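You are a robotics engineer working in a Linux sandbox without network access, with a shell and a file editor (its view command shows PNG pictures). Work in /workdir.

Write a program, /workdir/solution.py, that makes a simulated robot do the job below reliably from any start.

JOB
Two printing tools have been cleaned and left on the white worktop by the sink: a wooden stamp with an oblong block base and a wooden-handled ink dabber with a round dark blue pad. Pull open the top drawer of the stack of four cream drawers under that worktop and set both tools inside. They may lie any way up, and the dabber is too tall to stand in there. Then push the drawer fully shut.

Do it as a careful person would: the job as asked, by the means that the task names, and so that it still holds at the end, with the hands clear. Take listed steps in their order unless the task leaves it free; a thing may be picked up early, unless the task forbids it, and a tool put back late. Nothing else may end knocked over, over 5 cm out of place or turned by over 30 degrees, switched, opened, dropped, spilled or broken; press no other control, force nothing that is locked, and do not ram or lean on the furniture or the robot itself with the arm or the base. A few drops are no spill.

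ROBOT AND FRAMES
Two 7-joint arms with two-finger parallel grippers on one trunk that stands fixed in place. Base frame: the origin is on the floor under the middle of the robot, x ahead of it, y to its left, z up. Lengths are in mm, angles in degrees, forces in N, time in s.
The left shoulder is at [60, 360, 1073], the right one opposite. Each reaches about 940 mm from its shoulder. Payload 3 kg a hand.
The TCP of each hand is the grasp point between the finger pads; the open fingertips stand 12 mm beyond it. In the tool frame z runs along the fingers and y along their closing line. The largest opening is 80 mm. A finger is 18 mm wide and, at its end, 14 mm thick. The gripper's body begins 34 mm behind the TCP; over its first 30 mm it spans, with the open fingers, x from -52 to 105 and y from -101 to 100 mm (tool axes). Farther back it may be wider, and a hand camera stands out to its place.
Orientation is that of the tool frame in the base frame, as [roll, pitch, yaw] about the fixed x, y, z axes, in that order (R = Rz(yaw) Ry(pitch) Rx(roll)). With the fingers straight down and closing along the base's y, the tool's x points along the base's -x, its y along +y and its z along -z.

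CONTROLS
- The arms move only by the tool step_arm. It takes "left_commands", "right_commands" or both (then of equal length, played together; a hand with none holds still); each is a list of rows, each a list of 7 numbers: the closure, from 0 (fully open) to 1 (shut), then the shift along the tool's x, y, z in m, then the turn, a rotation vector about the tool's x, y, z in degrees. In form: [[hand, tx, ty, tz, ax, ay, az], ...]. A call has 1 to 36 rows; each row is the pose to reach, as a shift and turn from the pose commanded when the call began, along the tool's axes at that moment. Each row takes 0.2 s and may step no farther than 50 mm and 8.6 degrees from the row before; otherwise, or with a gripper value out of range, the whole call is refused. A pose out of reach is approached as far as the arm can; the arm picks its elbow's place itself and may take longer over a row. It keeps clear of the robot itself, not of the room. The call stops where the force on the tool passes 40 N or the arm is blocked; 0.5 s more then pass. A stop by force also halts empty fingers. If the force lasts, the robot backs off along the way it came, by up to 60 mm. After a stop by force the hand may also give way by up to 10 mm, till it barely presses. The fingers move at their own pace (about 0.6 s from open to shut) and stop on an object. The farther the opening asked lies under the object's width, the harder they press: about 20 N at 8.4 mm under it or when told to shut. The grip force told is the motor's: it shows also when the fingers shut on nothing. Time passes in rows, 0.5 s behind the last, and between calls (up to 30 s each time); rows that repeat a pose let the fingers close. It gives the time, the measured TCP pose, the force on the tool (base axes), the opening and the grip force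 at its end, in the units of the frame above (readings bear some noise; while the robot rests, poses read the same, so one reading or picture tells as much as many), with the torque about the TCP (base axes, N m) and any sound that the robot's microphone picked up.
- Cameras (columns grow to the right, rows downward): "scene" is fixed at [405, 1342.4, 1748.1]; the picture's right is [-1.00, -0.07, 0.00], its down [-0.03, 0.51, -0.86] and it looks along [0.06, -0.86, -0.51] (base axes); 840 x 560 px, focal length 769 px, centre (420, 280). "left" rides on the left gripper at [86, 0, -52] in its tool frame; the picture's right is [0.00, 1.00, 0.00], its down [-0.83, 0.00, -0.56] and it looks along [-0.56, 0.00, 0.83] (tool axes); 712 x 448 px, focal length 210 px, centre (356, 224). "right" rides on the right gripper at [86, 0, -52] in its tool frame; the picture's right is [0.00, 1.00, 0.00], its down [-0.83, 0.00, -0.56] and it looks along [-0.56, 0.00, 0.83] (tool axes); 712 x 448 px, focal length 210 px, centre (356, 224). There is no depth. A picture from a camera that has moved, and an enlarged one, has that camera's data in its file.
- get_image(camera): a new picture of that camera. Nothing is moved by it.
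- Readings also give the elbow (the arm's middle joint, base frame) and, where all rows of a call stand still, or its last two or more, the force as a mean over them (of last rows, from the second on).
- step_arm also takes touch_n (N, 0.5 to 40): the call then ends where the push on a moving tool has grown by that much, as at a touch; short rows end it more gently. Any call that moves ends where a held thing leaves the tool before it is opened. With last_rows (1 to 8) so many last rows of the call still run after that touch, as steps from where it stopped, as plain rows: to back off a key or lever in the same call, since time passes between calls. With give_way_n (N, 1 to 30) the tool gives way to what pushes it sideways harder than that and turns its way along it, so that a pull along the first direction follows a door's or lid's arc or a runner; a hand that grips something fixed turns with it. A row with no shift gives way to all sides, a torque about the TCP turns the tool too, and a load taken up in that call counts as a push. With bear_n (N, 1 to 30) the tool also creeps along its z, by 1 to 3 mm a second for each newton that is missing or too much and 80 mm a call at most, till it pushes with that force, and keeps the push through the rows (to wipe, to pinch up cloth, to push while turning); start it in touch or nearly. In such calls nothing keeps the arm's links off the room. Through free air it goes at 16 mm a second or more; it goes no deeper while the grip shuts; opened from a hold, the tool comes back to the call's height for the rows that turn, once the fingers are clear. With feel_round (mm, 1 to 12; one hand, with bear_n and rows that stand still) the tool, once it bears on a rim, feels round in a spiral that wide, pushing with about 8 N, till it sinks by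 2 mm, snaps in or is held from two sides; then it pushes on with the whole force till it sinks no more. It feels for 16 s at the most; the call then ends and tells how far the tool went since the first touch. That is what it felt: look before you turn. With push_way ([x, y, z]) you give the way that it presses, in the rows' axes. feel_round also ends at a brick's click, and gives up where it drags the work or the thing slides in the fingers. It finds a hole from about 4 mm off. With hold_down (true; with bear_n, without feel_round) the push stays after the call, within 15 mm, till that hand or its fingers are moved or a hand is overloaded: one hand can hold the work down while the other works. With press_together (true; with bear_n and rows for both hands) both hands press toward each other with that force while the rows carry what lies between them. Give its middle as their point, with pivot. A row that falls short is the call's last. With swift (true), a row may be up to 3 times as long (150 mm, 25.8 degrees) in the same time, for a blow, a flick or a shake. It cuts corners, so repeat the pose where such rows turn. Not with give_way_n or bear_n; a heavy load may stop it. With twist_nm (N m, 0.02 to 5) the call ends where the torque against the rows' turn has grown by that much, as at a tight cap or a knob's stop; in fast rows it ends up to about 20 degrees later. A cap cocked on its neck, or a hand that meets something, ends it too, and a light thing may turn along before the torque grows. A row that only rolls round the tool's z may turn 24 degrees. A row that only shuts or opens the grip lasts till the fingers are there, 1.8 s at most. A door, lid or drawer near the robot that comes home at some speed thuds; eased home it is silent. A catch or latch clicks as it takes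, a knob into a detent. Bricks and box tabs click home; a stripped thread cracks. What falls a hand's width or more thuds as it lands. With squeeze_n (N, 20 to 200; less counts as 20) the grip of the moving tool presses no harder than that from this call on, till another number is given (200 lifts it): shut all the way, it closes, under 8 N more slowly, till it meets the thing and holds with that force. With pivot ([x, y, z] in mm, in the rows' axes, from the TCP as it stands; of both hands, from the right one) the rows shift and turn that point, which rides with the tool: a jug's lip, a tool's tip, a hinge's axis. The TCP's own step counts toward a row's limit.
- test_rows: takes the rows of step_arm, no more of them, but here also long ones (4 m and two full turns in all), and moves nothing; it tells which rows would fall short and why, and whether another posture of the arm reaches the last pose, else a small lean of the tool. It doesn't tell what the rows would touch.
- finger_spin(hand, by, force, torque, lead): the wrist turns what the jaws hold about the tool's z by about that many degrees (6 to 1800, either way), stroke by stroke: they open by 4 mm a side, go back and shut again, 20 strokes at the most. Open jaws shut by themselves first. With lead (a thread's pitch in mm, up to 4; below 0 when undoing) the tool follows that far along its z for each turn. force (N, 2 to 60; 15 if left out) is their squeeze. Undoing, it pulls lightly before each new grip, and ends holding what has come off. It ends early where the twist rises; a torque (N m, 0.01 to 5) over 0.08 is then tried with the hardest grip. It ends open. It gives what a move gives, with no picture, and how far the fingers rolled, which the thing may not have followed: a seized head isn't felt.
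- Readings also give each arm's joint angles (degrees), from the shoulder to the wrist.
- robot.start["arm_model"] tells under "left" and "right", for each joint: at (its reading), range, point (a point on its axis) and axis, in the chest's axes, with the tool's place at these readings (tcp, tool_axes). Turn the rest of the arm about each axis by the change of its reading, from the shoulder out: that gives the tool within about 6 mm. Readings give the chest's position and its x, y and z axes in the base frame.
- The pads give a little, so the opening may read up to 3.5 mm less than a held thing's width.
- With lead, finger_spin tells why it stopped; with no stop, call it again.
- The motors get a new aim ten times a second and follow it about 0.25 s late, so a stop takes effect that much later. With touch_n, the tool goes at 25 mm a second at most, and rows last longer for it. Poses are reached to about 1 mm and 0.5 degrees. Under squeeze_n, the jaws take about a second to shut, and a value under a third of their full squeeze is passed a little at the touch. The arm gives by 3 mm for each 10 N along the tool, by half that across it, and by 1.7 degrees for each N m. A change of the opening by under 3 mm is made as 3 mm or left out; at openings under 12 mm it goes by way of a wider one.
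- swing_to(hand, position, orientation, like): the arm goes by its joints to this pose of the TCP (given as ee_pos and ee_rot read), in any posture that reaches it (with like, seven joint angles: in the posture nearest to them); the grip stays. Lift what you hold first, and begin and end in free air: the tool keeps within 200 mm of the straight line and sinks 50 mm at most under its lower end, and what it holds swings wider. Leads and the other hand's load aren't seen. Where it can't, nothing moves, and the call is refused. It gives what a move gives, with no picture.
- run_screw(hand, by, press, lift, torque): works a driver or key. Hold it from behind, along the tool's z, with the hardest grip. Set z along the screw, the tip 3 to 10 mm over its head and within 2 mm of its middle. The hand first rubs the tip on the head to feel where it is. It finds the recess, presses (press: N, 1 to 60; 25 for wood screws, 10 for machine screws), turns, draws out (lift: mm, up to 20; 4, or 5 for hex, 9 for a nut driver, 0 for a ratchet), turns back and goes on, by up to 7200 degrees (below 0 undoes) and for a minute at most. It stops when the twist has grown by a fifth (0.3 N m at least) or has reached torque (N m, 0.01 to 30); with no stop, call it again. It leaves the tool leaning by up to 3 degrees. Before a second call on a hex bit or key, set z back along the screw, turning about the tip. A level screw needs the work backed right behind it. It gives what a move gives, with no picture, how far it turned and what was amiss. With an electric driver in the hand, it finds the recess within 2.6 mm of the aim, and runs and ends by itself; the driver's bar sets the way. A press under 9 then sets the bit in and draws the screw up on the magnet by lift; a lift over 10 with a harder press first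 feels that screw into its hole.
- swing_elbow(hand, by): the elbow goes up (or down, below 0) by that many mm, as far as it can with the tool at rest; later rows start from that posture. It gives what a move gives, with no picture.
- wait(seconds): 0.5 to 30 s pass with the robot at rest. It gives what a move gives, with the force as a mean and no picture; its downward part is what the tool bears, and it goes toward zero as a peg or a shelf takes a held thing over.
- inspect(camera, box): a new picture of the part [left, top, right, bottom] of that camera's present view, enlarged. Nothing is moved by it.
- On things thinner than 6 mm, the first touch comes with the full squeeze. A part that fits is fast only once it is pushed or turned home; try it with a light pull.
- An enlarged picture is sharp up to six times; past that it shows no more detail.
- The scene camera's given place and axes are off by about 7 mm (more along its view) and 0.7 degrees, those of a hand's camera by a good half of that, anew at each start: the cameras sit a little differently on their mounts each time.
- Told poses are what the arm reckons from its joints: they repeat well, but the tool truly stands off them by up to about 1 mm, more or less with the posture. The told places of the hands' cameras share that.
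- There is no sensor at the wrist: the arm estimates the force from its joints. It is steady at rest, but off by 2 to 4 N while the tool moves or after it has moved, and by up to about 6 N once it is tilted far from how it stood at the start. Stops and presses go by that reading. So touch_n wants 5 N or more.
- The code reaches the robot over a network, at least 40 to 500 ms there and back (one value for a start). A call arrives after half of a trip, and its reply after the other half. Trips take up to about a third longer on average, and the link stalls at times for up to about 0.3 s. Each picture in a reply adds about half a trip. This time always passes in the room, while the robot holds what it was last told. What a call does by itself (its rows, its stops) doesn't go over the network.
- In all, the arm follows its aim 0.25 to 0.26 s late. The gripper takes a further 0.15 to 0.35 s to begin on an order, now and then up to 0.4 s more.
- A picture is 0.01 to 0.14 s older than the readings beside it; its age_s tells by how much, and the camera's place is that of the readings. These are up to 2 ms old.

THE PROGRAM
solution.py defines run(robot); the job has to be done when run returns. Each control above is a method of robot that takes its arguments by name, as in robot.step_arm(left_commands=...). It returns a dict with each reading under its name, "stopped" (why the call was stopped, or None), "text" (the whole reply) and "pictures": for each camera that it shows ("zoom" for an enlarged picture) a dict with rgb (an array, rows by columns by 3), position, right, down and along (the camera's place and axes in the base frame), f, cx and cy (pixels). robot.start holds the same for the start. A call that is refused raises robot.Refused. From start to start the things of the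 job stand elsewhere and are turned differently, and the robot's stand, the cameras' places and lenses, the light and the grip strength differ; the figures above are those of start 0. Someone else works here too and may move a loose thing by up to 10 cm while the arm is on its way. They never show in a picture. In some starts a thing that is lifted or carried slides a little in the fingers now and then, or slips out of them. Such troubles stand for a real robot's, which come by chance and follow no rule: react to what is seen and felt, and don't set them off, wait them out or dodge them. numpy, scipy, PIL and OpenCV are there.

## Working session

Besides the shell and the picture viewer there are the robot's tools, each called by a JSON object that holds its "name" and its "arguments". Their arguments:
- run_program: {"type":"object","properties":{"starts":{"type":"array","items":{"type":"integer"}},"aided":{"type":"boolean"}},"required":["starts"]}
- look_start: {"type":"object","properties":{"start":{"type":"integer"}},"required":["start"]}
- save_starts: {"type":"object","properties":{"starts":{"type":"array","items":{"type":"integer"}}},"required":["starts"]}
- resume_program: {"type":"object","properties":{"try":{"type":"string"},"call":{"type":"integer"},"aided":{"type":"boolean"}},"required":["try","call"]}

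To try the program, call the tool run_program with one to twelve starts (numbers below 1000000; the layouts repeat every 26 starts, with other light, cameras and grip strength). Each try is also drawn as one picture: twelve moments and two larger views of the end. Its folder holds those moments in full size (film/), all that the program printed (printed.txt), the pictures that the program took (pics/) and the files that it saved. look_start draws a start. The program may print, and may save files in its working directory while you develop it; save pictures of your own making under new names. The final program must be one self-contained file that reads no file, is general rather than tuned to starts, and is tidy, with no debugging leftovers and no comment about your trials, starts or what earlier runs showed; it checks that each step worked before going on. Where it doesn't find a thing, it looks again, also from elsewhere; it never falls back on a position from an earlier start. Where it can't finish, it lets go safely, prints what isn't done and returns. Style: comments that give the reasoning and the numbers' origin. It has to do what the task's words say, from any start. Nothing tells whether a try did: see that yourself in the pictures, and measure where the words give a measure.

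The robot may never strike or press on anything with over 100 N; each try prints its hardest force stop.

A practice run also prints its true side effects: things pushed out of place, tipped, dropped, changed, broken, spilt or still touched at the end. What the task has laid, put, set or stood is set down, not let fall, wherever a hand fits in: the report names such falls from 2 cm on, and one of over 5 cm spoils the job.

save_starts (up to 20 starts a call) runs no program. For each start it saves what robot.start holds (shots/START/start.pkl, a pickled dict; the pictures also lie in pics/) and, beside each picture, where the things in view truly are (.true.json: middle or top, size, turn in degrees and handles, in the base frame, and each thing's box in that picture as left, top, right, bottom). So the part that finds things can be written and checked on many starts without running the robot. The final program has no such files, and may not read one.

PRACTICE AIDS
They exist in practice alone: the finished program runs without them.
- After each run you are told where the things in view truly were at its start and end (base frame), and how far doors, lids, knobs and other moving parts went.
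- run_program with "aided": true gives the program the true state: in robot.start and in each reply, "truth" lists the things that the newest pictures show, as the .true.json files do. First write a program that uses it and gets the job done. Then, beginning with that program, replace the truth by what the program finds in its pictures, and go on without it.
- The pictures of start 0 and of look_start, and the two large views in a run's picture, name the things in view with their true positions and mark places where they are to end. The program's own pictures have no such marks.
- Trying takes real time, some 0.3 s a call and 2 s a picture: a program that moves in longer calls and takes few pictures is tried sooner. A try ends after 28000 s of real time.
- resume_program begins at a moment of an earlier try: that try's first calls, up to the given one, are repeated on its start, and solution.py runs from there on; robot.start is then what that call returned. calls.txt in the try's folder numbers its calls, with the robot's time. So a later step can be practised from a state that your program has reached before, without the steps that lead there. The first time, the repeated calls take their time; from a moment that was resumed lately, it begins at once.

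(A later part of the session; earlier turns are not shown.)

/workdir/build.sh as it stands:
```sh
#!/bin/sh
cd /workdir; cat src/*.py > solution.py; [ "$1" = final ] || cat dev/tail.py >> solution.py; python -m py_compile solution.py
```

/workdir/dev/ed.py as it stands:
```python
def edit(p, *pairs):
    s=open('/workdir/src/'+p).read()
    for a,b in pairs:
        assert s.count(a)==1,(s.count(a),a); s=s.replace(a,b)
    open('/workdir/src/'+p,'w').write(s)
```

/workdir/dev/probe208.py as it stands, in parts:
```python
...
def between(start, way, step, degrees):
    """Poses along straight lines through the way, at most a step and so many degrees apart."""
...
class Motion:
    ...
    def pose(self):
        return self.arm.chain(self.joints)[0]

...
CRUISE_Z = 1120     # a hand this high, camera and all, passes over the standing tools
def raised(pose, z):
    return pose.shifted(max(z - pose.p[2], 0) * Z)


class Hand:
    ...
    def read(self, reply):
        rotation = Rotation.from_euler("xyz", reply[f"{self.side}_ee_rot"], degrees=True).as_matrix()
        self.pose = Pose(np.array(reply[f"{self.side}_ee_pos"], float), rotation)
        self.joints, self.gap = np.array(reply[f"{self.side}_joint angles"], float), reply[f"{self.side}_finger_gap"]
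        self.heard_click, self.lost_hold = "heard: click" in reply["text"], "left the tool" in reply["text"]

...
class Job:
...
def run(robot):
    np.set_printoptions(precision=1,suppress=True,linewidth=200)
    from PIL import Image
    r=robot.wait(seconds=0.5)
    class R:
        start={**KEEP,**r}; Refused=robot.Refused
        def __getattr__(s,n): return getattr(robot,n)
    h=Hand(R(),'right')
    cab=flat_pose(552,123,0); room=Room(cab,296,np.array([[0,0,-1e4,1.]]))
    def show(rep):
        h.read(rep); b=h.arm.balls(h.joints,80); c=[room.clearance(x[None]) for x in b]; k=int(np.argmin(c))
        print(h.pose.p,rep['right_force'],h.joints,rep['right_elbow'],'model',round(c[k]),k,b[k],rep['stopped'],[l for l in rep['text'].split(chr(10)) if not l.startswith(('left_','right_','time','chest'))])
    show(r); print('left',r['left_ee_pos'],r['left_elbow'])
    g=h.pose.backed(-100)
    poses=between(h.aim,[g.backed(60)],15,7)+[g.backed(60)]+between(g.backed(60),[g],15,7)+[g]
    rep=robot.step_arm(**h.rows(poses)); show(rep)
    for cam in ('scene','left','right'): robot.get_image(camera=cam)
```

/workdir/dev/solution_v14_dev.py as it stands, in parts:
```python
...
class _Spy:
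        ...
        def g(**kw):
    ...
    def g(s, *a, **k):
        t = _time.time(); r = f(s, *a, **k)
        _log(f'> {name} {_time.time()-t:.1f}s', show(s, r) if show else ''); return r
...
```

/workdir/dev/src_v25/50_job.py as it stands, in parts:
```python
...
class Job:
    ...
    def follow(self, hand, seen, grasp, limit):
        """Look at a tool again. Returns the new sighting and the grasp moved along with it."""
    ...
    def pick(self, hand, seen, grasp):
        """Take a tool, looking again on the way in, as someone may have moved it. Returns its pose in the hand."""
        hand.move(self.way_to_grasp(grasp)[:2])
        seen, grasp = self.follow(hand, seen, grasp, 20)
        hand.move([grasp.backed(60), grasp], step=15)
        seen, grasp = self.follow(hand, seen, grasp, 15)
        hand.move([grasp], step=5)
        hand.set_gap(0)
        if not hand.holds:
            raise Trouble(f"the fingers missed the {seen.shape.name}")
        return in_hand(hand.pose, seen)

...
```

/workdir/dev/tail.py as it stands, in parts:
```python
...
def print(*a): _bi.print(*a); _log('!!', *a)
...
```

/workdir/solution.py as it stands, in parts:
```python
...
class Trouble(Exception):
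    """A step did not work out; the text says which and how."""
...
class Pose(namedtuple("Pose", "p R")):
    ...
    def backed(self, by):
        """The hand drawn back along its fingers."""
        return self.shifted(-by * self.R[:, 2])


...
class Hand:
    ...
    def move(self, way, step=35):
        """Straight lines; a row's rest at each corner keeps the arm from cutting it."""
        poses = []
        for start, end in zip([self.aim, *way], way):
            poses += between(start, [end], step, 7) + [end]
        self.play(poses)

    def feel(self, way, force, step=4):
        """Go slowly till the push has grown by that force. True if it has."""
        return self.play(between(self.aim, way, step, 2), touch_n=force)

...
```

View /workdir/dev/s208.png

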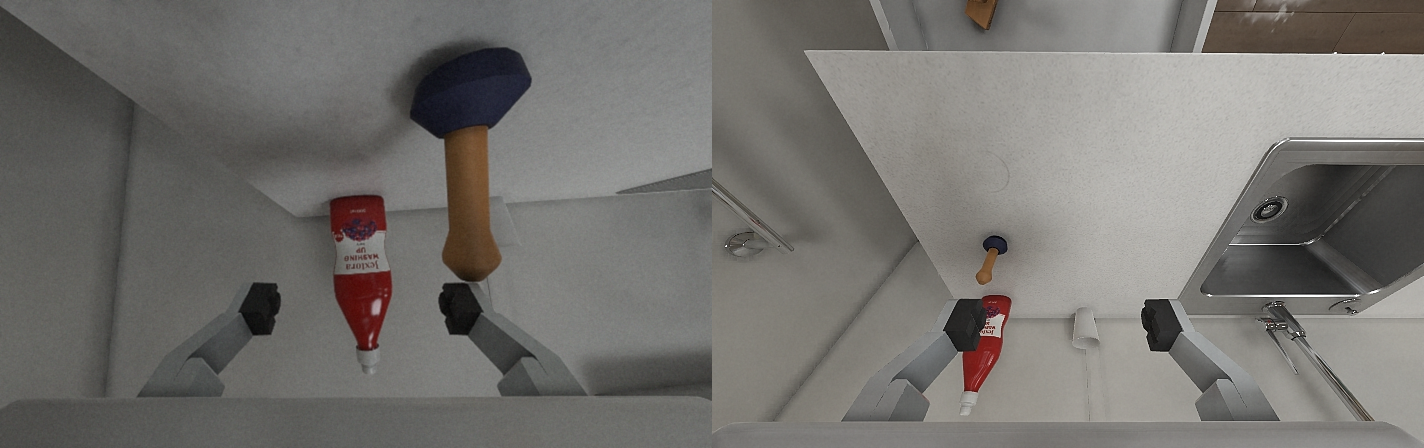

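```bash
cd /workdir && python - <<'E'
import sys; sys.path.insert(0,'dev')
from ed import edit
edit('50_job.py',
("""        hand.move([grasp.backed(60), grasp], step=15)
        seen, grasp = self.follow(hand, seen, grasp, 15)
""","""        # It may be moved under a finger even after that look, so the last stretch ends at a touch.
        if hand.feel([grasp.backed(60), grasp], 10):
            raise Trouble(f"the hand met something on its way to the {seen.shape.name}")
        seen, grasp = self.follow(hand, seen, grasp, 15)
"""))
E
./build.sh final && cp solution.py dev/solution_v26.py && rm -rf dev/src_v26 && cp -r src dev/src_v26 && md5sum solution.py; awk 'length>120' solution.py | wc -l; diff dev/solution_v25.py solution.py
```

```text
2a6c891af5badfe32cc37432e0759bb0  solution.py
0
1178c1178,1180
<         hand.move([grasp.backed(60), grasp], step=15)
---
>         # It may be moved under a finger even after that look, so the last stretch ends at a touch.
>         if hand.feel([grasp.backed(60), grasp], 10):
>             raise Trouble(f"the hand met something on its way to the {seen.shape.name}")
```

{"name": "run_program", "arguments": {"starts": [208]}}

```text
start 208: the program ran to its end; ended at 234 s after 79 calls; force stops 0; side effects: none; picture: runs/062_start208/film.png
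truly, at the start (base frame, mm): top sink unit drawer middle [788.0, 123.0, 788.0], slid to 0.0 (shut 0.0, open 455.0); thank you stamp middle [745.0, 106.0, 945.0], turned 147.0 degrees; ink dabber middle [872.0, -42.0, 957.0], turned 164.0 degrees; washing-up liquid middle [1050.0, -30.0, 1022.0], turned -90.0 degrees
truly, at the end (base frame, mm): top sink unit drawer middle [788.0, 123.0, 788.0], slid to 0.0 (shut 0.0, open 455.0); thank you stamp middle [785.0, 34.0, 802.0], turned 147.0 degrees; ink dabber middle [681.0, 200.0, 786.0], turned 12.0 degrees
truly, parts that move: top sink unit drawer slides from 0 (shut) to 455 (open) mm: 0 at the start, 0 to 296.6 on the way, 0 at the end; second sink unit drawer slides from 0 (shut) to 455 (open) mm: 0 at the start, 0 to 0 on the way, 0 at the end; third sink unit drawer slides from 0 (shut) to 455 (open) mm: 0 at the start, 0 to 0 on the way, 0 at the end
Done: both tools are in the drawer and it is shut.
```

```bash
cd /workdir && python - <<'E'
s=open('dev/probe208.py').read()
a=s.index("    poses=between(h.aim,[g.backed(60)],15,7)")
s=s[:a]+'''    print('touched',h.feel([g.backed(60),g],10),h.pose.p)
    show(robot.wait(seconds=0.5))
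    h.move([raised(h.aim,CRUISE_Z)],step=20)
    show(robot.wait(seconds=2)); robot.get_image(camera='right')
'''
open('solution.py','w').write(s)
E
```

```text
(no output)
```

{"name": "resume_program", "arguments": {"try": "059_start208", "call": 44}}

```text
start 208: the program ran to its end; ended at 156 s after 6 calls; force stops 0; side effects: none; picture: runs/063_start208/film.png
truly, at the start (base frame, mm): top sink unit drawer middle [788.0, 123.0, 788.0], slid to 0.0 (shut 0.0, open 455.0); thank you stamp middle [745.0, 106.0, 945.0], turned 147.0 degrees; ink dabber middle [872.0, -42.0, 957.0], turned 164.0 degrees; washing-up liquid middle [1050.0, -30.0, 1022.0], turned -90.0 degrees
truly, at the end (base frame, mm): top sink unit drawer middle [493.0, 123.0, 788.0], slid to 295.7 (shut 0.0, open 455.0); thank you stamp middle [489.0, 35.0, 802.0], turned 147.0 degrees; top sink unit drawer inside top [557.0, 123.0, 768.0], turned -90.0 degrees; ink dabber middle [841.0, 13.0, 957.0], turned 161.0 degrees; washing-up liquid middle [1050.0, -30.0, 1022.0], turned -90.0 degrees; plastic cup middle [1111.0, 200.0, 952.0], turned 90.0 degrees
truly, parts that move: top sink unit drawer slides from 0 (shut) to 455 (open) mm: 0 at the start, 0 to 295.7 on the way, 295.7 at the end; second sink unit drawer slides from 0 (shut) to 455 (open) mm: 0 at the start, 0 to 0 on the way, 0 at the end
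[ 797.7  -43.3 1038.7] [1.2, 2.2, 0.8] [ 17.8  33.7   6.7  88.1 -52.7  24.5  64.6] [289.0, -276.0, 1291.2] model 72 6 [ 306.6 -317.4 1287.4   70. ] None []
left [329.3, 400.7, 1279.6] [-123.0, 367.1, 1343.1]
touched True [ 831.2  -42.1 1013.3]
[ 831.   -42.1 1013.3] [1.3, 0.8, 0.7] [ 17.4  41.3   6.4  79.9 -51.5  23.3  62.7] [315.0, -271.0, 1256.0] model 61 6 [ 331.9 -311.7 1252.8   70. ] None []
[ 832.   -41.6 1119.1] [1.8, 3.0, 0.9] [ 15.   35.4  11.7  75.9 -43.1  32.7  51.7] [296.0, -279.0, 1284.1] model 64 6 [ 314.6 -319.8 1278.4   70. ] None []
```

```bash
cd /workdir && ./build.sh final && md5sum solution.py dev/solution_v26.py
```

```text
2a6c891af5badfe32cc37432e0759bb0  solution.py
2a6c891af5badfe32cc37432e0759bb0  dev/solution_v26.py
```

{"name": "run_program", "arguments": {"starts": [213,214,215,216,217,218,219,220,221,222,223,224]}}

```text
start 213: the program ran to its end; ended at 218 s after 79 calls; force stops 0; side effects: none; picture: runs/064_start213/film.png
truly, at the start (base frame, mm): top sink unit drawer middle [738.0, -77.0, 788.0], slid to 0.0 (shut 0.0, open 455.0); thank you stamp middle [529.0, 116.0, 945.0], turned 27.0 degrees; ink dabber middle [672.0, -129.0, 957.0], turned 97.0 degrees
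truly, at the end (base frame, mm): top sink unit drawer middle [738.0, -77.0, 788.0], slid to -0.0 (shut 0.0, open 455.0); thank you stamp middle [737.0, -160.0, 802.0], turned 27.0 degrees; ink dabber middle [649.0, 9.0, 786.0], turned 88.0 degrees
truly, parts that move: top sink unit drawer slides from 0 (shut) to 455 (open) mm: 0 at the start, 0 to 296.5 on the way, -0 at the end; second sink unit drawer slides from 0 (shut) to 455 (open) mm: 0 at the start, 0 to 0 on the way, 0 at the end; third sink unit drawer slides from 0 (shut) to 455 (open) mm: 0 at the start, 0 to 0 on the way, 0 at the end
Done: both tools are in the drawer and it is shut.

start 214: the program ran to its end; ended at 231 s after 80 calls; force stops 0; side effects: none; picture: runs/064_start214/film.png
truly, at the start (base frame, mm): top sink unit drawer middle [738.0, 23.0, 788.0], slid to 0.0 (shut 0.0, open 455.0); thank you stamp middle [736.0, -80.0, 945.0], turned 69.0 degrees; ink dabber middle [622.0, -207.0, 957.0], turned 31.0 degrees; plastic cup middle [960.0, 55.0, 952.0], turned 90.0 degrees
truly, at the end (base frame, mm): top sink unit drawer middle [738.0, 23.0, 788.0], slid to 0.0 (shut 0.0, open 455.0); thank you stamp middle [739.0, -58.0, 802.0], turned 68.0 degrees; ink dabber middle [651.0, 111.0, 786.0], turned 99.0 degrees
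truly, parts that move: top sink unit drawer slides from 0 (shut) to 455 (open) mm: 0 at the start, 0 to 294.9 on the way, 0 at the end; second sink unit drawer slides from 0 (shut) to 455 (open) mm: 0 at the start, 0 to 0 on the way, 0 at the end; third sink unit drawer slides from 0 (shut) to 455 (open) mm: 0 at the start, 0 to 0 on the way, 0 at the end
Done: both tools are in the drawer and it is shut.

start 215: the program ran to its end; ended at 222 s after 79 calls; force stops 0; side effects: none; picture: runs/064_start215/film.png
truly, at the start (base frame, mm): top sink unit drawer middle [788.0, -27.0, 788.0], slid to 0.0 (shut 0.0, open 455.0); thank you stamp middle [809.0, -57.0, 945.0], turned 153.0 degrees; ink dabber middle [856.0, -144.0, 957.0], turned 118.0 degrees; plastic cup middle [1010.0, 85.0, 952.0], turned 90.0 degrees
truly, at the end (base frame, mm): top sink unit drawer middle [788.0, -27.0, 788.0], slid to 0.0 (shut 0.0, open 455.0); thank you stamp middle [787.0, 58.0, 802.0], turned 152.0 degrees; ink dabber middle [700.0, -114.0, 786.0], turned 86.0 degrees
truly, parts that move: top sink unit drawer slides from 0 (shut) to 455 (open) mm: 0 at the start, 0 to 297.2 on the way, 0 at the end; second sink unit drawer slides from 0 (shut) to 455 (open) mm: 0 at the start, 0 to 0 on the way, 0 at the end; third sink unit drawer slides from 0 (shut) to 455 (open) mm: 0 at the start, 0 to 0 on the way, 0 at the end
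Done: both tools are in the drawer and it is shut.

start 216: the program ran to its end; ended at 245 s after 83 calls; force stops 0; side effects: none; picture: runs/064_start216/film.png
truly, at the start (base frame, mm): top sink unit drawer middle [738.0, 23.0, 788.0], slid to 0.0 (shut 0.0, open 455.0); thank you stamp middle [571.0, 182.0, 945.0], turned -138.0 degrees; ink dabber middle [693.0, -22.0, 957.0], turned 65.0 degrees
truly, at the end (base frame, mm): top sink unit drawer middle [738.0, 23.0, 788.0], slid to 0.0 (shut 0.0, open 455.0); thank you stamp middle [737.0, -65.0, 802.0], turned -139.0 degrees; ink dabber middle [674.0, 107.0, 786.0], turned 94.0 degrees
truly, parts that move: top sink unit drawer slides from 0 (shut) to 455 (open) mm: 0 at the start, 0 to 315.3 on the way, 0 at the end; second sink unit drawer slides from 0 (shut) to 455 (open) mm: 0 at the start, 0 to 0 on the way, 0 at the end; third sink unit drawer slides from 0 (shut) to 455 (open) mm: 0 at the start, 0 to 0 on the way, 0 at the end
Done: both tools are in the drawer and it is shut.

start 217: the program ran to its end; ended at 238 s after 79 calls; force stops 0; side effects: none; picture: runs/064_start217/film.png
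truly, at the start (base frame, mm): top sink unit drawer middle [739.0, -127.0, 788.0], slid to 0.0 (shut 0.0, open 455.0); thank you stamp middle [708.0, 11.0, 945.0], turned -153.0 degrees; ink dabber middle [818.0, -290.0, 957.0], turned -48.0 degrees; plastic cup middle [960.0, -85.0, 952.0], turned 90.0 degrees
truly, at the end (base frame, mm): top sink unit drawer middle [739.0, -127.0, 788.0], slid to -0.0 (shut 0.0, open 455.0); thank you stamp middle [738.0, -46.0, 802.0], turned -152.0 degrees; ink dabber middle [655.0, -215.0, 786.0], turned -98.0 degrees
truly, parts that move: top sink unit drawer slides from 0 (shut) to 455 (open) mm: 0 at the start, 0 to 297 on the way, -0 at the end; second sink unit drawer slides from 0 (shut) to 455 (open) mm: 0 at the start, 0 to 0 on the way, 0 at the end; third sink unit drawer slides from 0 (shut) to 455 (open) mm: 0 at the start, 0 to 0 on the way, 0 at the end
Done: both tools are in the drawer and it is shut.

start 218: the program ran to its end; ended at 282 s after 101 calls; force stops 0; side effects: none; picture: runs/064_start218/film.png
truly, at the start (base frame, mm): top sink unit drawer middle [738.0, 73.0, 788.0], slid to 0.0 (shut 0.0, open 455.0); thank you stamp middle [529.0, -7.0, 945.0], turned 57.0 degrees; ink dabber middle [551.0, -93.0, 957.0], turned 71.0 degrees; washing-up liquid middle [1000.0, -80.0, 1022.0], turned -90.0 degrees; plastic cup middle [960.0, 23.0, 952.0], turned 90.0 degrees
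truly, at the end (base frame, mm): top sink unit drawer middle [738.0, 73.0, 788.0], slid to -0.0 (shut 0.0, open 455.0); thank you stamp middle [738.0, -15.0, 802.0], turned 73.0 degrees; ink dabber middle [658.0, 154.0, 786.0], turned 91.0 degrees
truly, parts that move: top sink unit drawer slides from 0 (shut) to 455 (open) mm: 0 at the start, 0 to 301.5 on the way, -0 at the end; second sink unit drawer slides from 0 (shut) to 455 (open) mm: 0 at the start, 0 to 0 on the way, 0 at the end; third sink unit drawer slides from 0 (shut) to 455 (open) mm: 0 at the start, 0 to 0 on the way, 0 at the end
Looking again: the ink dabber is 94 mm from where it was seen.
Done: both tools are in the drawer and it is shut.

start 219: the program ran to its end; ended at 240 s after 81 calls; force stops 0; side effects: none; picture: runs/064_start219/film.png
truly, at the start (base frame, mm): top sink unit drawer middle [788.0, -177.0, 788.0], slid to 0.0 (shut 0.0, open 455.0); thank you stamp middle [883.0, 39.0, 945.0], turned 1.0 degrees; ink dabber middle [796.0, 11.0, 957.0], turned -126.0 degrees
truly, at the end (base frame, mm): top sink unit drawer middle [788.0, -177.0, 788.0], slid to -0.0 (shut 0.0, open 455.0); thank you stamp middle [789.0, -266.0, 802.0], turned -29.0 degrees
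truly, parts that move: top sink unit drawer slides from 0 (shut) to 455 (open) mm: 0 at the start, 0 to 294.1 on the way, -0 at the end; second sink unit drawer slides from 0 (shut) to 455 (open) mm: 0 at the start, 0 to 0 on the way, 0 at the end; third sink unit drawer slides from 0 (shut) to 455 (open) mm: 0 at the start, 0 to 0 on the way, 0 at the end; tap lever turns from 0 (shut) to 40 (open) degrees: -0 at the start, -0 to -0 on the way, -0 at the end; tap spout turns from 0 (shut) to 60 (open) degrees: 0 at the start, 0 to 0 on the way, 0 at the end
Done: both tools are in the drawer and it is shut.

start 220: the program ran to its end; ended at 217 s after 78 calls; force stops 0; side effects: none; picture: runs/064_start220/film.png
truly, at the start (base frame, mm): top sink unit drawer middle [788.0, -27.0, 788.0], slid to 0.0 (shut 0.0, open 455.0); thank you stamp middle [583.0, 102.0, 945.0], turned 81.0 degrees; ink dabber middle [673.0, -20.0, 957.0], turned -77.0 degrees
truly, at the end (base frame, mm): top sink unit drawer middle [788.0, -27.0, 788.0], slid to -0.0 (shut 0.0, open 455.0); thank you stamp middle [793.0, 57.0, 802.0], turned 81.0 degrees; ink dabber middle [685.0, -111.0, 786.0], turned -92.0 degrees
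truly, parts that move: top sink unit drawer slides from 0 (shut) to 455 (open) mm: 0 at the start, 0 to 297.3 on the way, -0 at the end; second sink unit drawer slides from 0 (shut) to 455 (open) mm: 0 at the start, 0 to 0 on the way, 0 at the end; third sink unit drawer slides from 0 (shut) to 455 (open) mm: 0 at the start, 0 to 0 on the way, 0 at the end
Done: both tools are in the drawer and it is shut.

start 221: the program ran to its end; ended at 243 s after 86 calls; force stops 0; side effects: none; picture: runs/064_start221/film.png
truly, at the start (base frame, mm): top sink unit drawer middle [739.0, -127.0, 788.0], slid to 0.0 (shut 0.0, open 455.0); thank you stamp middle [859.0, 104.0, 945.0], turned -70.0 degrees; ink dabber middle [749.0, -170.0, 957.0], turned 58.0 degrees
truly, at the end (base frame, mm): top sink unit drawer middle [739.0, -127.0, 788.0], slid to -0.0 (shut 0.0, open 455.0); thank you stamp middle [742.0, -217.0, 802.0], turned -102.0 degrees; ink dabber middle [653.0, -214.0, 786.0], turned 94.0 degrees
truly, parts that move: top sink unit drawer slides from 0 (shut) to 455 (open) mm: 0 at the start, 0 to 297.4 on the way, -0 at the end; second sink unit drawer slides from 0 (shut) to 455 (open) mm: 0 at the start, 0 to 0 on the way, 0 at the end; third sink unit drawer slides from 0 (shut) to 455 (open) mm: 0 at the start, 0 to 0 on the way, 0 at the end; tap lever turns from 0 (shut) to 40 (open) degrees: -0 at the start, -0 to -0 on the way, -0 at the end; tap spout turns from 0 (shut) to 60 (open) degrees: 0 at the start, 0 to 0 on the way, 0 at the end
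Looking again: the ink dabber is 94 mm from where it was seen.
Done: both tools are in the drawer and it is shut.

start 222: the program ran to its end; ended at 248 s after 79 calls; force stops 0; side effects: none; picture: runs/064_start222/film.png
truly, at the start (base frame, mm): top sink unit drawer middle [738.0, 23.0, 788.0], slid to 0.0 (shut 0.0, open 455.0); thank you stamp middle [644.0, 149.0, 945.0], turned 160.0 degrees; ink dabber middle [681.0, -23.0, 957.0], turned -119.0 degrees
truly, at the end (base frame, mm): top sink unit drawer middle [738.0, 23.0, 788.0], slid to 0.0 (shut 0.0, open 455.0); thank you stamp middle [722.0, -63.0, 802.0], turned 160.0 degrees; ink dabber middle [652.0, 107.0, 786.0], turned -86.0 degrees
truly, parts that move: top sink unit drawer slides from 0 (shut) to 455 (open) mm: 0 at the start, 0 to 295.1 on the way, 0 at the end; second sink unit drawer slides from 0 (shut) to 455 (open) mm: 0 at the start, 0 to 0 on the way, 0 at the end; third sink unit drawer slides from 0 (shut) to 455 (open) mm: 0 at the start, 0 to 0 on the way, 0 at the end
Done: both tools are in the drawer and it is shut.

start 223: the program ran to its end; ended at 103 s after 37 calls; force stops 0; side effects: none; picture: runs/064_start223/film.png
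truly, at the start (base frame, mm): top sink unit drawer middle [503.0, -541.0, 788.0], slid to 0.0 (shut 0.0, open 455.0); thank you stamp middle [578.0, -437.0, 945.0], turned -76.0 degrees; ink dabber middle [596.0, -605.0, 957.0], turned -48.0 degrees; washing-up liquid middle [580.0, -834.0, 1022.0], turned -135.0 degrees
truly, at the end (base frame, mm): top sink unit drawer middle [503.0, -541.0, 788.0], slid to 0.3 (shut 0.0, open 455.0); thank you stamp middle [578.0, -437.0, 945.0], turned -76.0 degrees; ink dabber middle [596.0, -605.0, 957.0], turned -48.0 degrees
truly, parts that move: top sink unit drawer slides from 0 (shut) to 455 (open) mm: 0 at the start, 0 to 80.1 on the way, 0.3 at the end; second sink unit drawer slides from 0 (shut) to 455 (open) mm: 0 at the start, 0 to 0 on the way, 0 at the end; third sink unit drawer slides from 0 (shut) to 455 (open) mm: 0 at the start, 0 to 0 on the way, 0 at the end
Giving up: the drawer meets the robot's platform after 80 mm, and the tools do not fit through the 22 mm that this leaves open.
Not done: the stamp is not put away; the ink dabber is not put away.

start 224: the program ran to its end; ended at 231 s after 78 calls; force stops 0; side effects: none; picture: runs/064_start224/film.png
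truly, at the start (base frame, mm): top sink unit drawer middle [788.0, -77.0, 788.0], slid to 0.0 (shut 0.0, open 455.0); thank you stamp middle [816.0, 7.0, 945.0], turned -89.0 degrees; ink dabber middle [795.0, -100.0, 957.0], turned -121.0 degrees
truly, at the end (base frame, mm): top sink unit drawer middle [788.0, -77.0, 788.0], slid to -0.0 (shut 0.0, open 455.0); thank you stamp middle [790.0, -164.0, 802.0], turned -120.0 degrees; ink dabber middle [705.0, -166.0, 786.0], turned -85.0 degrees
truly, parts that move: top sink unit drawer slides from 0 (shut) to 455 (open) mm: 0 at the start, 0 to 296.7 on the way, -0 at the end; second sink unit drawer slides from 0 (shut) to 455 (open) mm: 0 at the start, 0 to 0 on the way, 0 at the end; third sink unit drawer slides from 0 (shut) to 455 (open) mm: 0 at the start, 0 to 0 on the way, 0 at the end
Done: both tools are in the drawer and it is shut.
```

{"name": "run_program", "arguments": {"starts": [225,226,227,228,229,230,231,232,233,234,235,236]}}

```text
start 225: the program ran to its end; ended at 256 s after 86 calls; force stops 0; side effects: none; picture: runs/065_start225/film.png
truly, at the start (base frame, mm): top sink unit drawer middle [838.0, -127.0, 788.0], slid to 0.0 (shut 0.0, open 455.0); thank you stamp middle [724.0, 75.0, 945.0], turned -47.0 degrees; ink dabber middle [748.0, -212.0, 957.0], turned -38.0 degrees
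truly, at the end (base frame, mm): top sink unit drawer middle [838.0, -127.0, 788.0], slid to 0.1 (shut 0.0, open 455.0); thank you stamp middle [824.0, -211.0, 802.0], turned -77.0 degrees; ink dabber middle [752.0, -41.0, 786.0], turned -105.0 degrees
truly, parts that move: top sink unit drawer slides from 0 (shut) to 455 (open) mm: 0 at the start, 0 to 296.4 on the way, 0.1 at the end; second sink unit drawer slides from 0 (shut) to 455 (open) mm: 0 at the start, 0 to 0 on the way, 0 at the end; third sink unit drawer slides from 0 (shut) to 455 (open) mm: 0 at the start, 0 to 0 on the way, 0 at the end
Looking again: the ink dabber is 73 mm from where it was seen.
Done: both tools are in the drawer and it is shut.

start 226: the program ran to its end; ended at 278 s after 89 calls; force stops 0; side effects: none; picture: runs/065_start226/film.png
truly, at the start (base frame, mm): top sink unit drawer middle [538.0, -506.0, 788.0], slid to 0.0 (shut 0.0, open 455.0); thank you stamp middle [599.0, -391.0, 945.0], turned -55.0 degrees; ink dabber middle [445.0, -610.0, 957.0], turned -104.0 degrees
truly, at the end (base frame, mm): top sink unit drawer middle [538.0, -506.0, 788.0], slid to 0.1 (shut 0.0, open 455.0); thank you stamp middle [581.0, -325.0, 783.0], turned 46.0 degrees
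truly, parts that move: top sink unit drawer slides from 0 (shut) to 455 (open) mm: 0 at the start, 0 to 95.8 on the way, 0.1 at the end; second sink unit drawer slides from 0 (shut) to 455 (open) mm: 0 at the start, 0 to 0 on the way, 0 at the end; third sink unit drawer slides from 0 (shut) to 455 (open) mm: 0 at the start, 0 to 0 on the way, 0 at the end
Done: both tools are in the drawer and it is shut.

start 227: the program ran to its end; ended at 253 s after 86 calls; force stops 0; side effects: none; picture: runs/065_start227/film.png
truly, at the start (base frame, mm): top sink unit drawer middle [738.0, -77.0, 788.0], slid to 0.0 (shut 0.0, open 455.0); thank you stamp middle [589.0, 104.0, 945.0], turned -156.0 degrees; ink dabber middle [651.0, -133.0, 957.0], turned -162.0 degrees; plastic cup middle [854.0, 0.0, 952.0], turned 90.0 degrees
truly, at the end (base frame, mm): top sink unit drawer middle [738.0, -77.0, 788.0], slid to 0.0 (shut 0.0, open 455.0); thank you stamp middle [739.0, -162.0, 802.0], turned -157.0 degrees; ink dabber middle [657.0, 3.0, 786.0], turned -62.0 degrees
truly, parts that move: top sink unit drawer slides from 0 (shut) to 455 (open) mm: 0 at the start, 0 to 296.5 on the way, 0 at the end; second sink unit drawer slides from 0 (shut) to 455 (open) mm: 0 at the start, 0 to 0 on the way, 0 at the end; third sink unit drawer slides from 0 (shut) to 455 (open) mm: 0 at the start, 0 to 0 on the way, 0 at the end
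Looking again: the ink dabber is 83 mm from where it was seen.
Done: both tools are in the drawer and it is shut.

start 228: the program ran to its end; ended at 101 s after 37 calls; force stops 0; side effects: none; picture: runs/065_start228/film.png
truly, at the start (base frame, mm): top sink unit drawer middle [503.0, -541.0, 788.0], slid to 0.0 (shut 0.0, open 455.0); thank you stamp middle [605.0, -334.0, 945.0], turned 150.0 degrees; ink dabber middle [487.0, -363.0, 957.0], turned -178.0 degrees; plastic cup middle [660.0, -589.0, 952.0], turned 45.0 degrees
truly, at the end (base frame, mm): top sink unit drawer middle [503.0, -541.0, 788.0], slid to 0.0 (shut 0.0, open 455.0); thank you stamp middle [605.0, -334.0, 945.0], turned 150.0 degrees; ink dabber middle [487.0, -363.0, 957.0], turned -178.0 degrees
truly, parts that move: top sink unit drawer slides from 0 (shut) to 455 (open) mm: 0 at the start, 0 to 80.2 on the way, 0 at the end; second sink unit drawer slides from 0 (shut) to 455 (open) mm: 0 at the start, 0 to 0 on the way, 0 at the end; third sink unit drawer slides from 0 (shut) to 455 (open) mm: 0 at the start, 0 to 0 on the way, 0 at the end
Giving up: the drawer meets the robot's platform after 80 mm, and the tools do not fit through the 22 mm that this leaves open.
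Not done: the stamp is not put away; the ink dabber is not put away.

start 229: the program ran to its end; ended at 268 s after 78 calls; force stops 0; side effects: none; picture: runs/065_start229/film.png
truly, at the start (base frame, mm): top sink unit drawer middle [838.0, -27.0, 788.0], slid to 0.0 (shut 0.0, open 455.0); thank you stamp middle [796.0, 33.0, 945.0], turned 86.0 degrees; ink dabber middle [705.0, -31.0, 957.0], turned -58.0 degrees
truly, at the end (base frame, mm): top sink unit drawer middle [838.0, -27.0, 788.0], slid to 0.0 (shut 0.0, open 455.0); thank you stamp middle [838.0, 62.0, 802.0], turned 87.0 degrees; ink dabber middle [752.0, -108.0, 786.0], turned -95.0 degrees
truly, parts that move: top sink unit drawer slides from 0 (shut) to 455 (open) mm: 0 at the start, 0 to 295.4 on the way, 0 at the end; second sink unit drawer slides from 0 (shut) to 455 (open) mm: 0 at the start, 0 to 0 on the way, 0 at the end; third sink unit drawer slides from 0 (shut) to 455 (open) mm: 0 at the start, 0 to 0 on the way, 0 at the end
Done: both tools are in the drawer and it is shut.

start 230: the program ran to its end; ended at 246 s after 79 calls; force stops 0; side effects: none; picture: runs/065_start230/film.png
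truly, at the start (base frame, mm): top sink unit drawer middle [788.0, -77.0, 788.0], slid to 0.0 (shut 0.0, open 455.0); thank you stamp middle [600.0, -110.0, 945.0], turned -154.0 degrees; ink dabber middle [620.0, -298.0, 957.0], turned -147.0 degrees
truly, at the end (base frame, mm): top sink unit drawer middle [788.0, -77.0, 788.0], slid to -0.0 (shut 0.0, open 455.0); thank you stamp middle [773.0, -165.0, 802.0], turned -154.0 degrees
truly, parts that move: top sink unit drawer slides from 0 (shut) to 455 (open) mm: 0 at the start, 0 to 298.3 on the way, -0 at the end; second sink unit drawer slides from 0 (shut) to 455 (open) mm: 0 at the start, 0 to 0 on the way, 0 at the end; third sink unit drawer slides from 0 (shut) to 455 (open) mm: 0 at the start, 0 to 0 on the way, 0 at the end
Done: both tools are in the drawer and it is shut.

start 231: the program ran to its end; ended at 257 s after 78 calls; force stops 0; side effects: none; picture: runs/065_start231/film.png
truly, at the start (base frame, mm): top sink unit drawer middle [838.0, -127.0, 788.0], slid to 0.0 (shut 0.0, open 455.0); thank you stamp middle [799.0, 147.0, 945.0], turned 145.0 degrees; ink dabber middle [765.0, -163.0, 957.0], turned 42.0 degrees
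truly, at the end (base frame, mm): top sink unit drawer middle [838.0, -127.0, 788.0], slid to 0.0 (shut 0.0, open 455.0); thank you stamp middle [841.0, -213.0, 802.0], turned 145.0 degrees; ink dabber middle [758.0, -46.0, 786.0], turned 98.0 degrees
truly, parts that move: top sink unit drawer slides from 0 (shut) to 455 (open) mm: 0 at the start, 0 to 297 on the way, 0 at the end; second sink unit drawer slides from 0 (shut) to 455 (open) mm: 0 at the start, 0 to 0 on the way, 0 at the end; third sink unit drawer slides from 0 (shut) to 455 (open) mm: 0 at the start, 0 to 0 on the way, 0 at the end; tap spout turns from 0 (shut) to 60 (open) degrees: 0 at the start, 0 to 0 on the way, 0 at the end; tap lever turns from 0 (shut) to 40 (open) degrees: -0 at the start, -0 to -0 on the way, -0 at the end
Done: both tools are in the drawer and it is shut.

start 232: the program ran to its end; ended at 235 s after 79 calls; force stops 0; side effects: none; picture: runs/065_start232/film.png
truly, at the start (base frame, mm): top sink unit drawer middle [738.0, 23.0, 788.0], slid to 0.0 (shut 0.0, open 455.0); thank you stamp middle [734.0, 90.0, 945.0], turned -152.0 degrees; ink dabber middle [709.0, -112.0, 957.0], turned 68.0 degrees; washing-up liquid middle [1000.0, -130.0, 1022.0], turned -90.0 degrees
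truly, at the end (base frame, mm): top sink unit drawer middle [738.0, 23.0, 788.0], slid to 0.0 (shut 0.0, open 455.0); thank you stamp middle [719.0, -65.0, 802.0], turned 179.0 degrees; ink dabber middle [650.0, 104.0, 786.0], turned 94.0 degrees
truly, parts that move: top sink unit drawer slides from 0 (shut) to 455 (open) mm: 0 at the start, 0 to 295.4 on the way, 0 at the end; second sink unit drawer slides from 0 (shut) to 455 (open) mm: 0 at the start, 0 to 0 on the way, 0 at the end; third sink unit drawer slides from 0 (shut) to 455 (open) mm: 0 at the start, 0 to 0 on the way, 0 at the end
Done: both tools are in the drawer and it is shut.

start 233: the program ran to its end; ended at 230 s after 80 calls; force stops 0; side effects: none; picture: runs/065_start233/film.png
truly, at the start (base frame, mm): top sink unit drawer middle [753.0, 362.0, 788.0], slid to 0.0 (shut 0.0, open 455.0); thank you stamp middle [548.0, 289.0, 945.0], turned -64.0 degrees; ink dabber middle [804.0, 95.0, 957.0], turned -144.0 degrees
truly, at the end (base frame, mm): top sink unit drawer middle [753.0, 362.0, 788.0], slid to -0.0 (shut 0.0, open 455.0); thank you stamp middle [804.0, 289.0, 802.0], turned -94.0 degrees; ink dabber middle [621.0, 347.0, 786.0], turned 92.0 degrees
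truly, parts that move: top sink unit drawer slides from 0 (shut) to 455 (open) mm: 0 at the start, 0 to 296.4 on the way, -0 at the end; second sink unit drawer slides from 0 (shut) to 455 (open) mm: 0 at the start, 0 to 0 on the way, 0 at the end; third sink unit drawer slides from 0 (shut) to 455 (open) mm: 0 at the start, 0 to 0 on the way, 0 at the end
Done: both tools are in the drawer and it is shut.

start 234: the program ran to its end; ended at 239 s after 79 calls; force stops 0; side effects: none; picture: runs/065_start234/film.png
truly, at the start (base frame, mm): top sink unit drawer middle [788.0, 123.0, 788.0], slid to 0.0 (shut 0.0, open 455.0); thank you stamp middle [745.0, 106.0, 945.0], turned 147.0 degrees; ink dabber middle [872.0, -42.0, 957.0], turned 164.0 degrees; washing-up liquid middle [1050.0, -30.0, 1022.0], turned -90.0 degrees
truly, at the end (base frame, mm): top sink unit drawer middle [788.0, 123.0, 788.0], slid to 0.0 (shut 0.0, open 455.0); thank you stamp middle [786.0, 207.0, 802.0], turned 147.0 degrees; ink dabber middle [704.0, 37.0, 786.0], turned 53.0 degrees
truly, parts that move: top sink unit drawer slides from 0 (shut) to 455 (open) mm: 0 at the start, 0 to 294.9 on the way, 0 at the end; second sink unit drawer slides from 0 (shut) to 455 (open) mm: 0 at the start, 0 to 0 on the way, 0 at the end; third sink unit drawer slides from 0 (shut) to 455 (open) mm: 0 at the start, 0 to 0 on the way, 0 at the end
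Done: both tools are in the drawer and it is shut.

start 235: the program ran to its end; ended at 258 s after 79 calls; force stops 0; side effects: none; picture: runs/065_start235/film.png
truly, at the start (base frame, mm): top sink unit drawer middle [838.0, 73.0, 788.0], slid to 0.0 (shut 0.0, open 455.0); thank you stamp middle [844.0, 80.0, 945.0], turned 42.0 degrees; ink dabber middle [681.0, -89.0, 957.0], turned -79.0 degrees
truly, at the end (base frame, mm): top sink unit drawer middle [838.0, 73.0, 788.0], slid to 0.0 (shut 0.0, open 455.0); thank you stamp middle [792.0, -15.0, 802.0], turned -23.0 degrees; ink dabber middle [727.0, 157.0, 786.0], turned -91.0 degrees
truly, parts that move: top sink unit drawer slides from 0 (shut) to 455 (open) mm: 0 at the start, 0 to 296.1 on the way, 0 at the end; second sink unit drawer slides from 0 (shut) to 455 (open) mm: 0 at the start, 0 to 0 on the way, 0 at the end; third sink unit drawer slides from 0 (shut) to 455 (open) mm: 0 at the start, 0 to 0 on the way, 0 at the end
Done: both tools are in the drawer and it is shut.

start 236: the program ran to its end; ended at 231 s after 78 calls; force stops 0; side effects: none; picture: runs/065_start236/film.png
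truly, at the start (base frame, mm): top sink unit drawer middle [788.0, -77.0, 788.0], slid to 0.0 (shut 0.0, open 455.0); thank you stamp middle [684.0, -84.0, 945.0], turned 62.0 degrees; ink dabber middle [773.0, -297.0, 957.0], turned 156.0 degrees
truly, at the end (base frame, mm): top sink unit drawer middle [788.0, -77.0, 788.0], slid to -0.0 (shut 0.0, open 455.0); thank you stamp middle [787.0, -161.0, 802.0], turned 62.0 degrees; ink dabber middle [710.0, 8.0, 786.0], turned 74.0 degrees
truly, parts that move: top sink unit drawer slides from 0 (shut) to 455 (open) mm: 0 at the start, 0 to 307 on the way, -0 at the end; second sink unit drawer slides from 0 (shut) to 455 (open) mm: 0 at the start, 0 to 0 on the way, 0 at the end; third sink unit drawer slides from 0 (shut) to 455 (open) mm: 0 at the start, 0 to 0 on the way, 0 at the end
Done: both tools are in the drawer and it is shut.
```

{"name": "run_program", "arguments": {"starts": [237,238]}}

```text
start 237: the program ran to its end; ended at 226 s after 78 calls; force stops 0; side effects: none; picture: runs/066_start237/film.png
truly, at the start (base frame, mm): top sink unit drawer middle [788.0, -77.0, 788.0], slid to 0.0 (shut 0.0, open 455.0); thank you stamp middle [704.0, -17.0, 945.0], turned -53.0 degrees; ink dabber middle [597.0, -164.0, 957.0], turned 40.0 degrees
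truly, at the end (base frame, mm): top sink unit drawer middle [788.0, -77.0, 788.0], slid to -0.0 (shut 0.0, open 455.0); thank you stamp middle [787.0, 5.0, 802.0], turned -54.0 degrees; ink dabber middle [703.0, -171.0, 786.0], turned 96.0 degrees
truly, parts that move: top sink unit drawer slides from 0 (shut) to 455 (open) mm: 0 at the start, 0 to 295.2 on the way, -0 at the end; second sink unit drawer slides from 0 (shut) to 455 (open) mm: 0 at the start, 0 to 0 on the way, 0 at the end; third sink unit drawer slides from 0 (shut) to 455 (open) mm: 0 at the start, 0 to 0 on the way, 0 at the end
Done: both tools are in the drawer and it is shut.

start 238: the program ran to its end; ended at 211 s after 76 calls; force stops 0; side effects: none; picture: runs/066_start238/film.png
truly, at the start (base frame, mm): top sink unit drawer middle [738.0, 73.0, 788.0], slid to 0.0 (shut 0.0, open 455.0); thank you stamp middle [531.0, 129.0, 945.0], turned 54.0 degrees; ink dabber middle [528.0, -138.0, 957.0], turned -156.0 degrees; plastic cup middle [870.0, 150.0, 952.0], turned 90.0 degrees
truly, at the end (base frame, mm): top sink unit drawer middle [738.0, 73.0, 788.0], slid to -0.0 (shut 0.0, open 455.0); thank you stamp middle [735.0, -11.0, 802.0], turned 54.0 degrees; ink dabber middle [626.0, 149.0, 786.0], turned -86.0 degrees
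truly, parts that move: top sink unit drawer slides from 0 (shut) to 455 (open) mm: 0 at the start, 0 to 297 on the way, -0 at the end; second sink unit drawer slides from 0 (shut) to 455 (open) mm: 0 at the start, 0 to 0 on the way, 0 at the end; third sink unit drawer slides from 0 (shut) to 455 (open) mm: 0 at the start, 0 to 0 on the way, 0 at the end
Done: both tools are in the drawer and it is shut.
```

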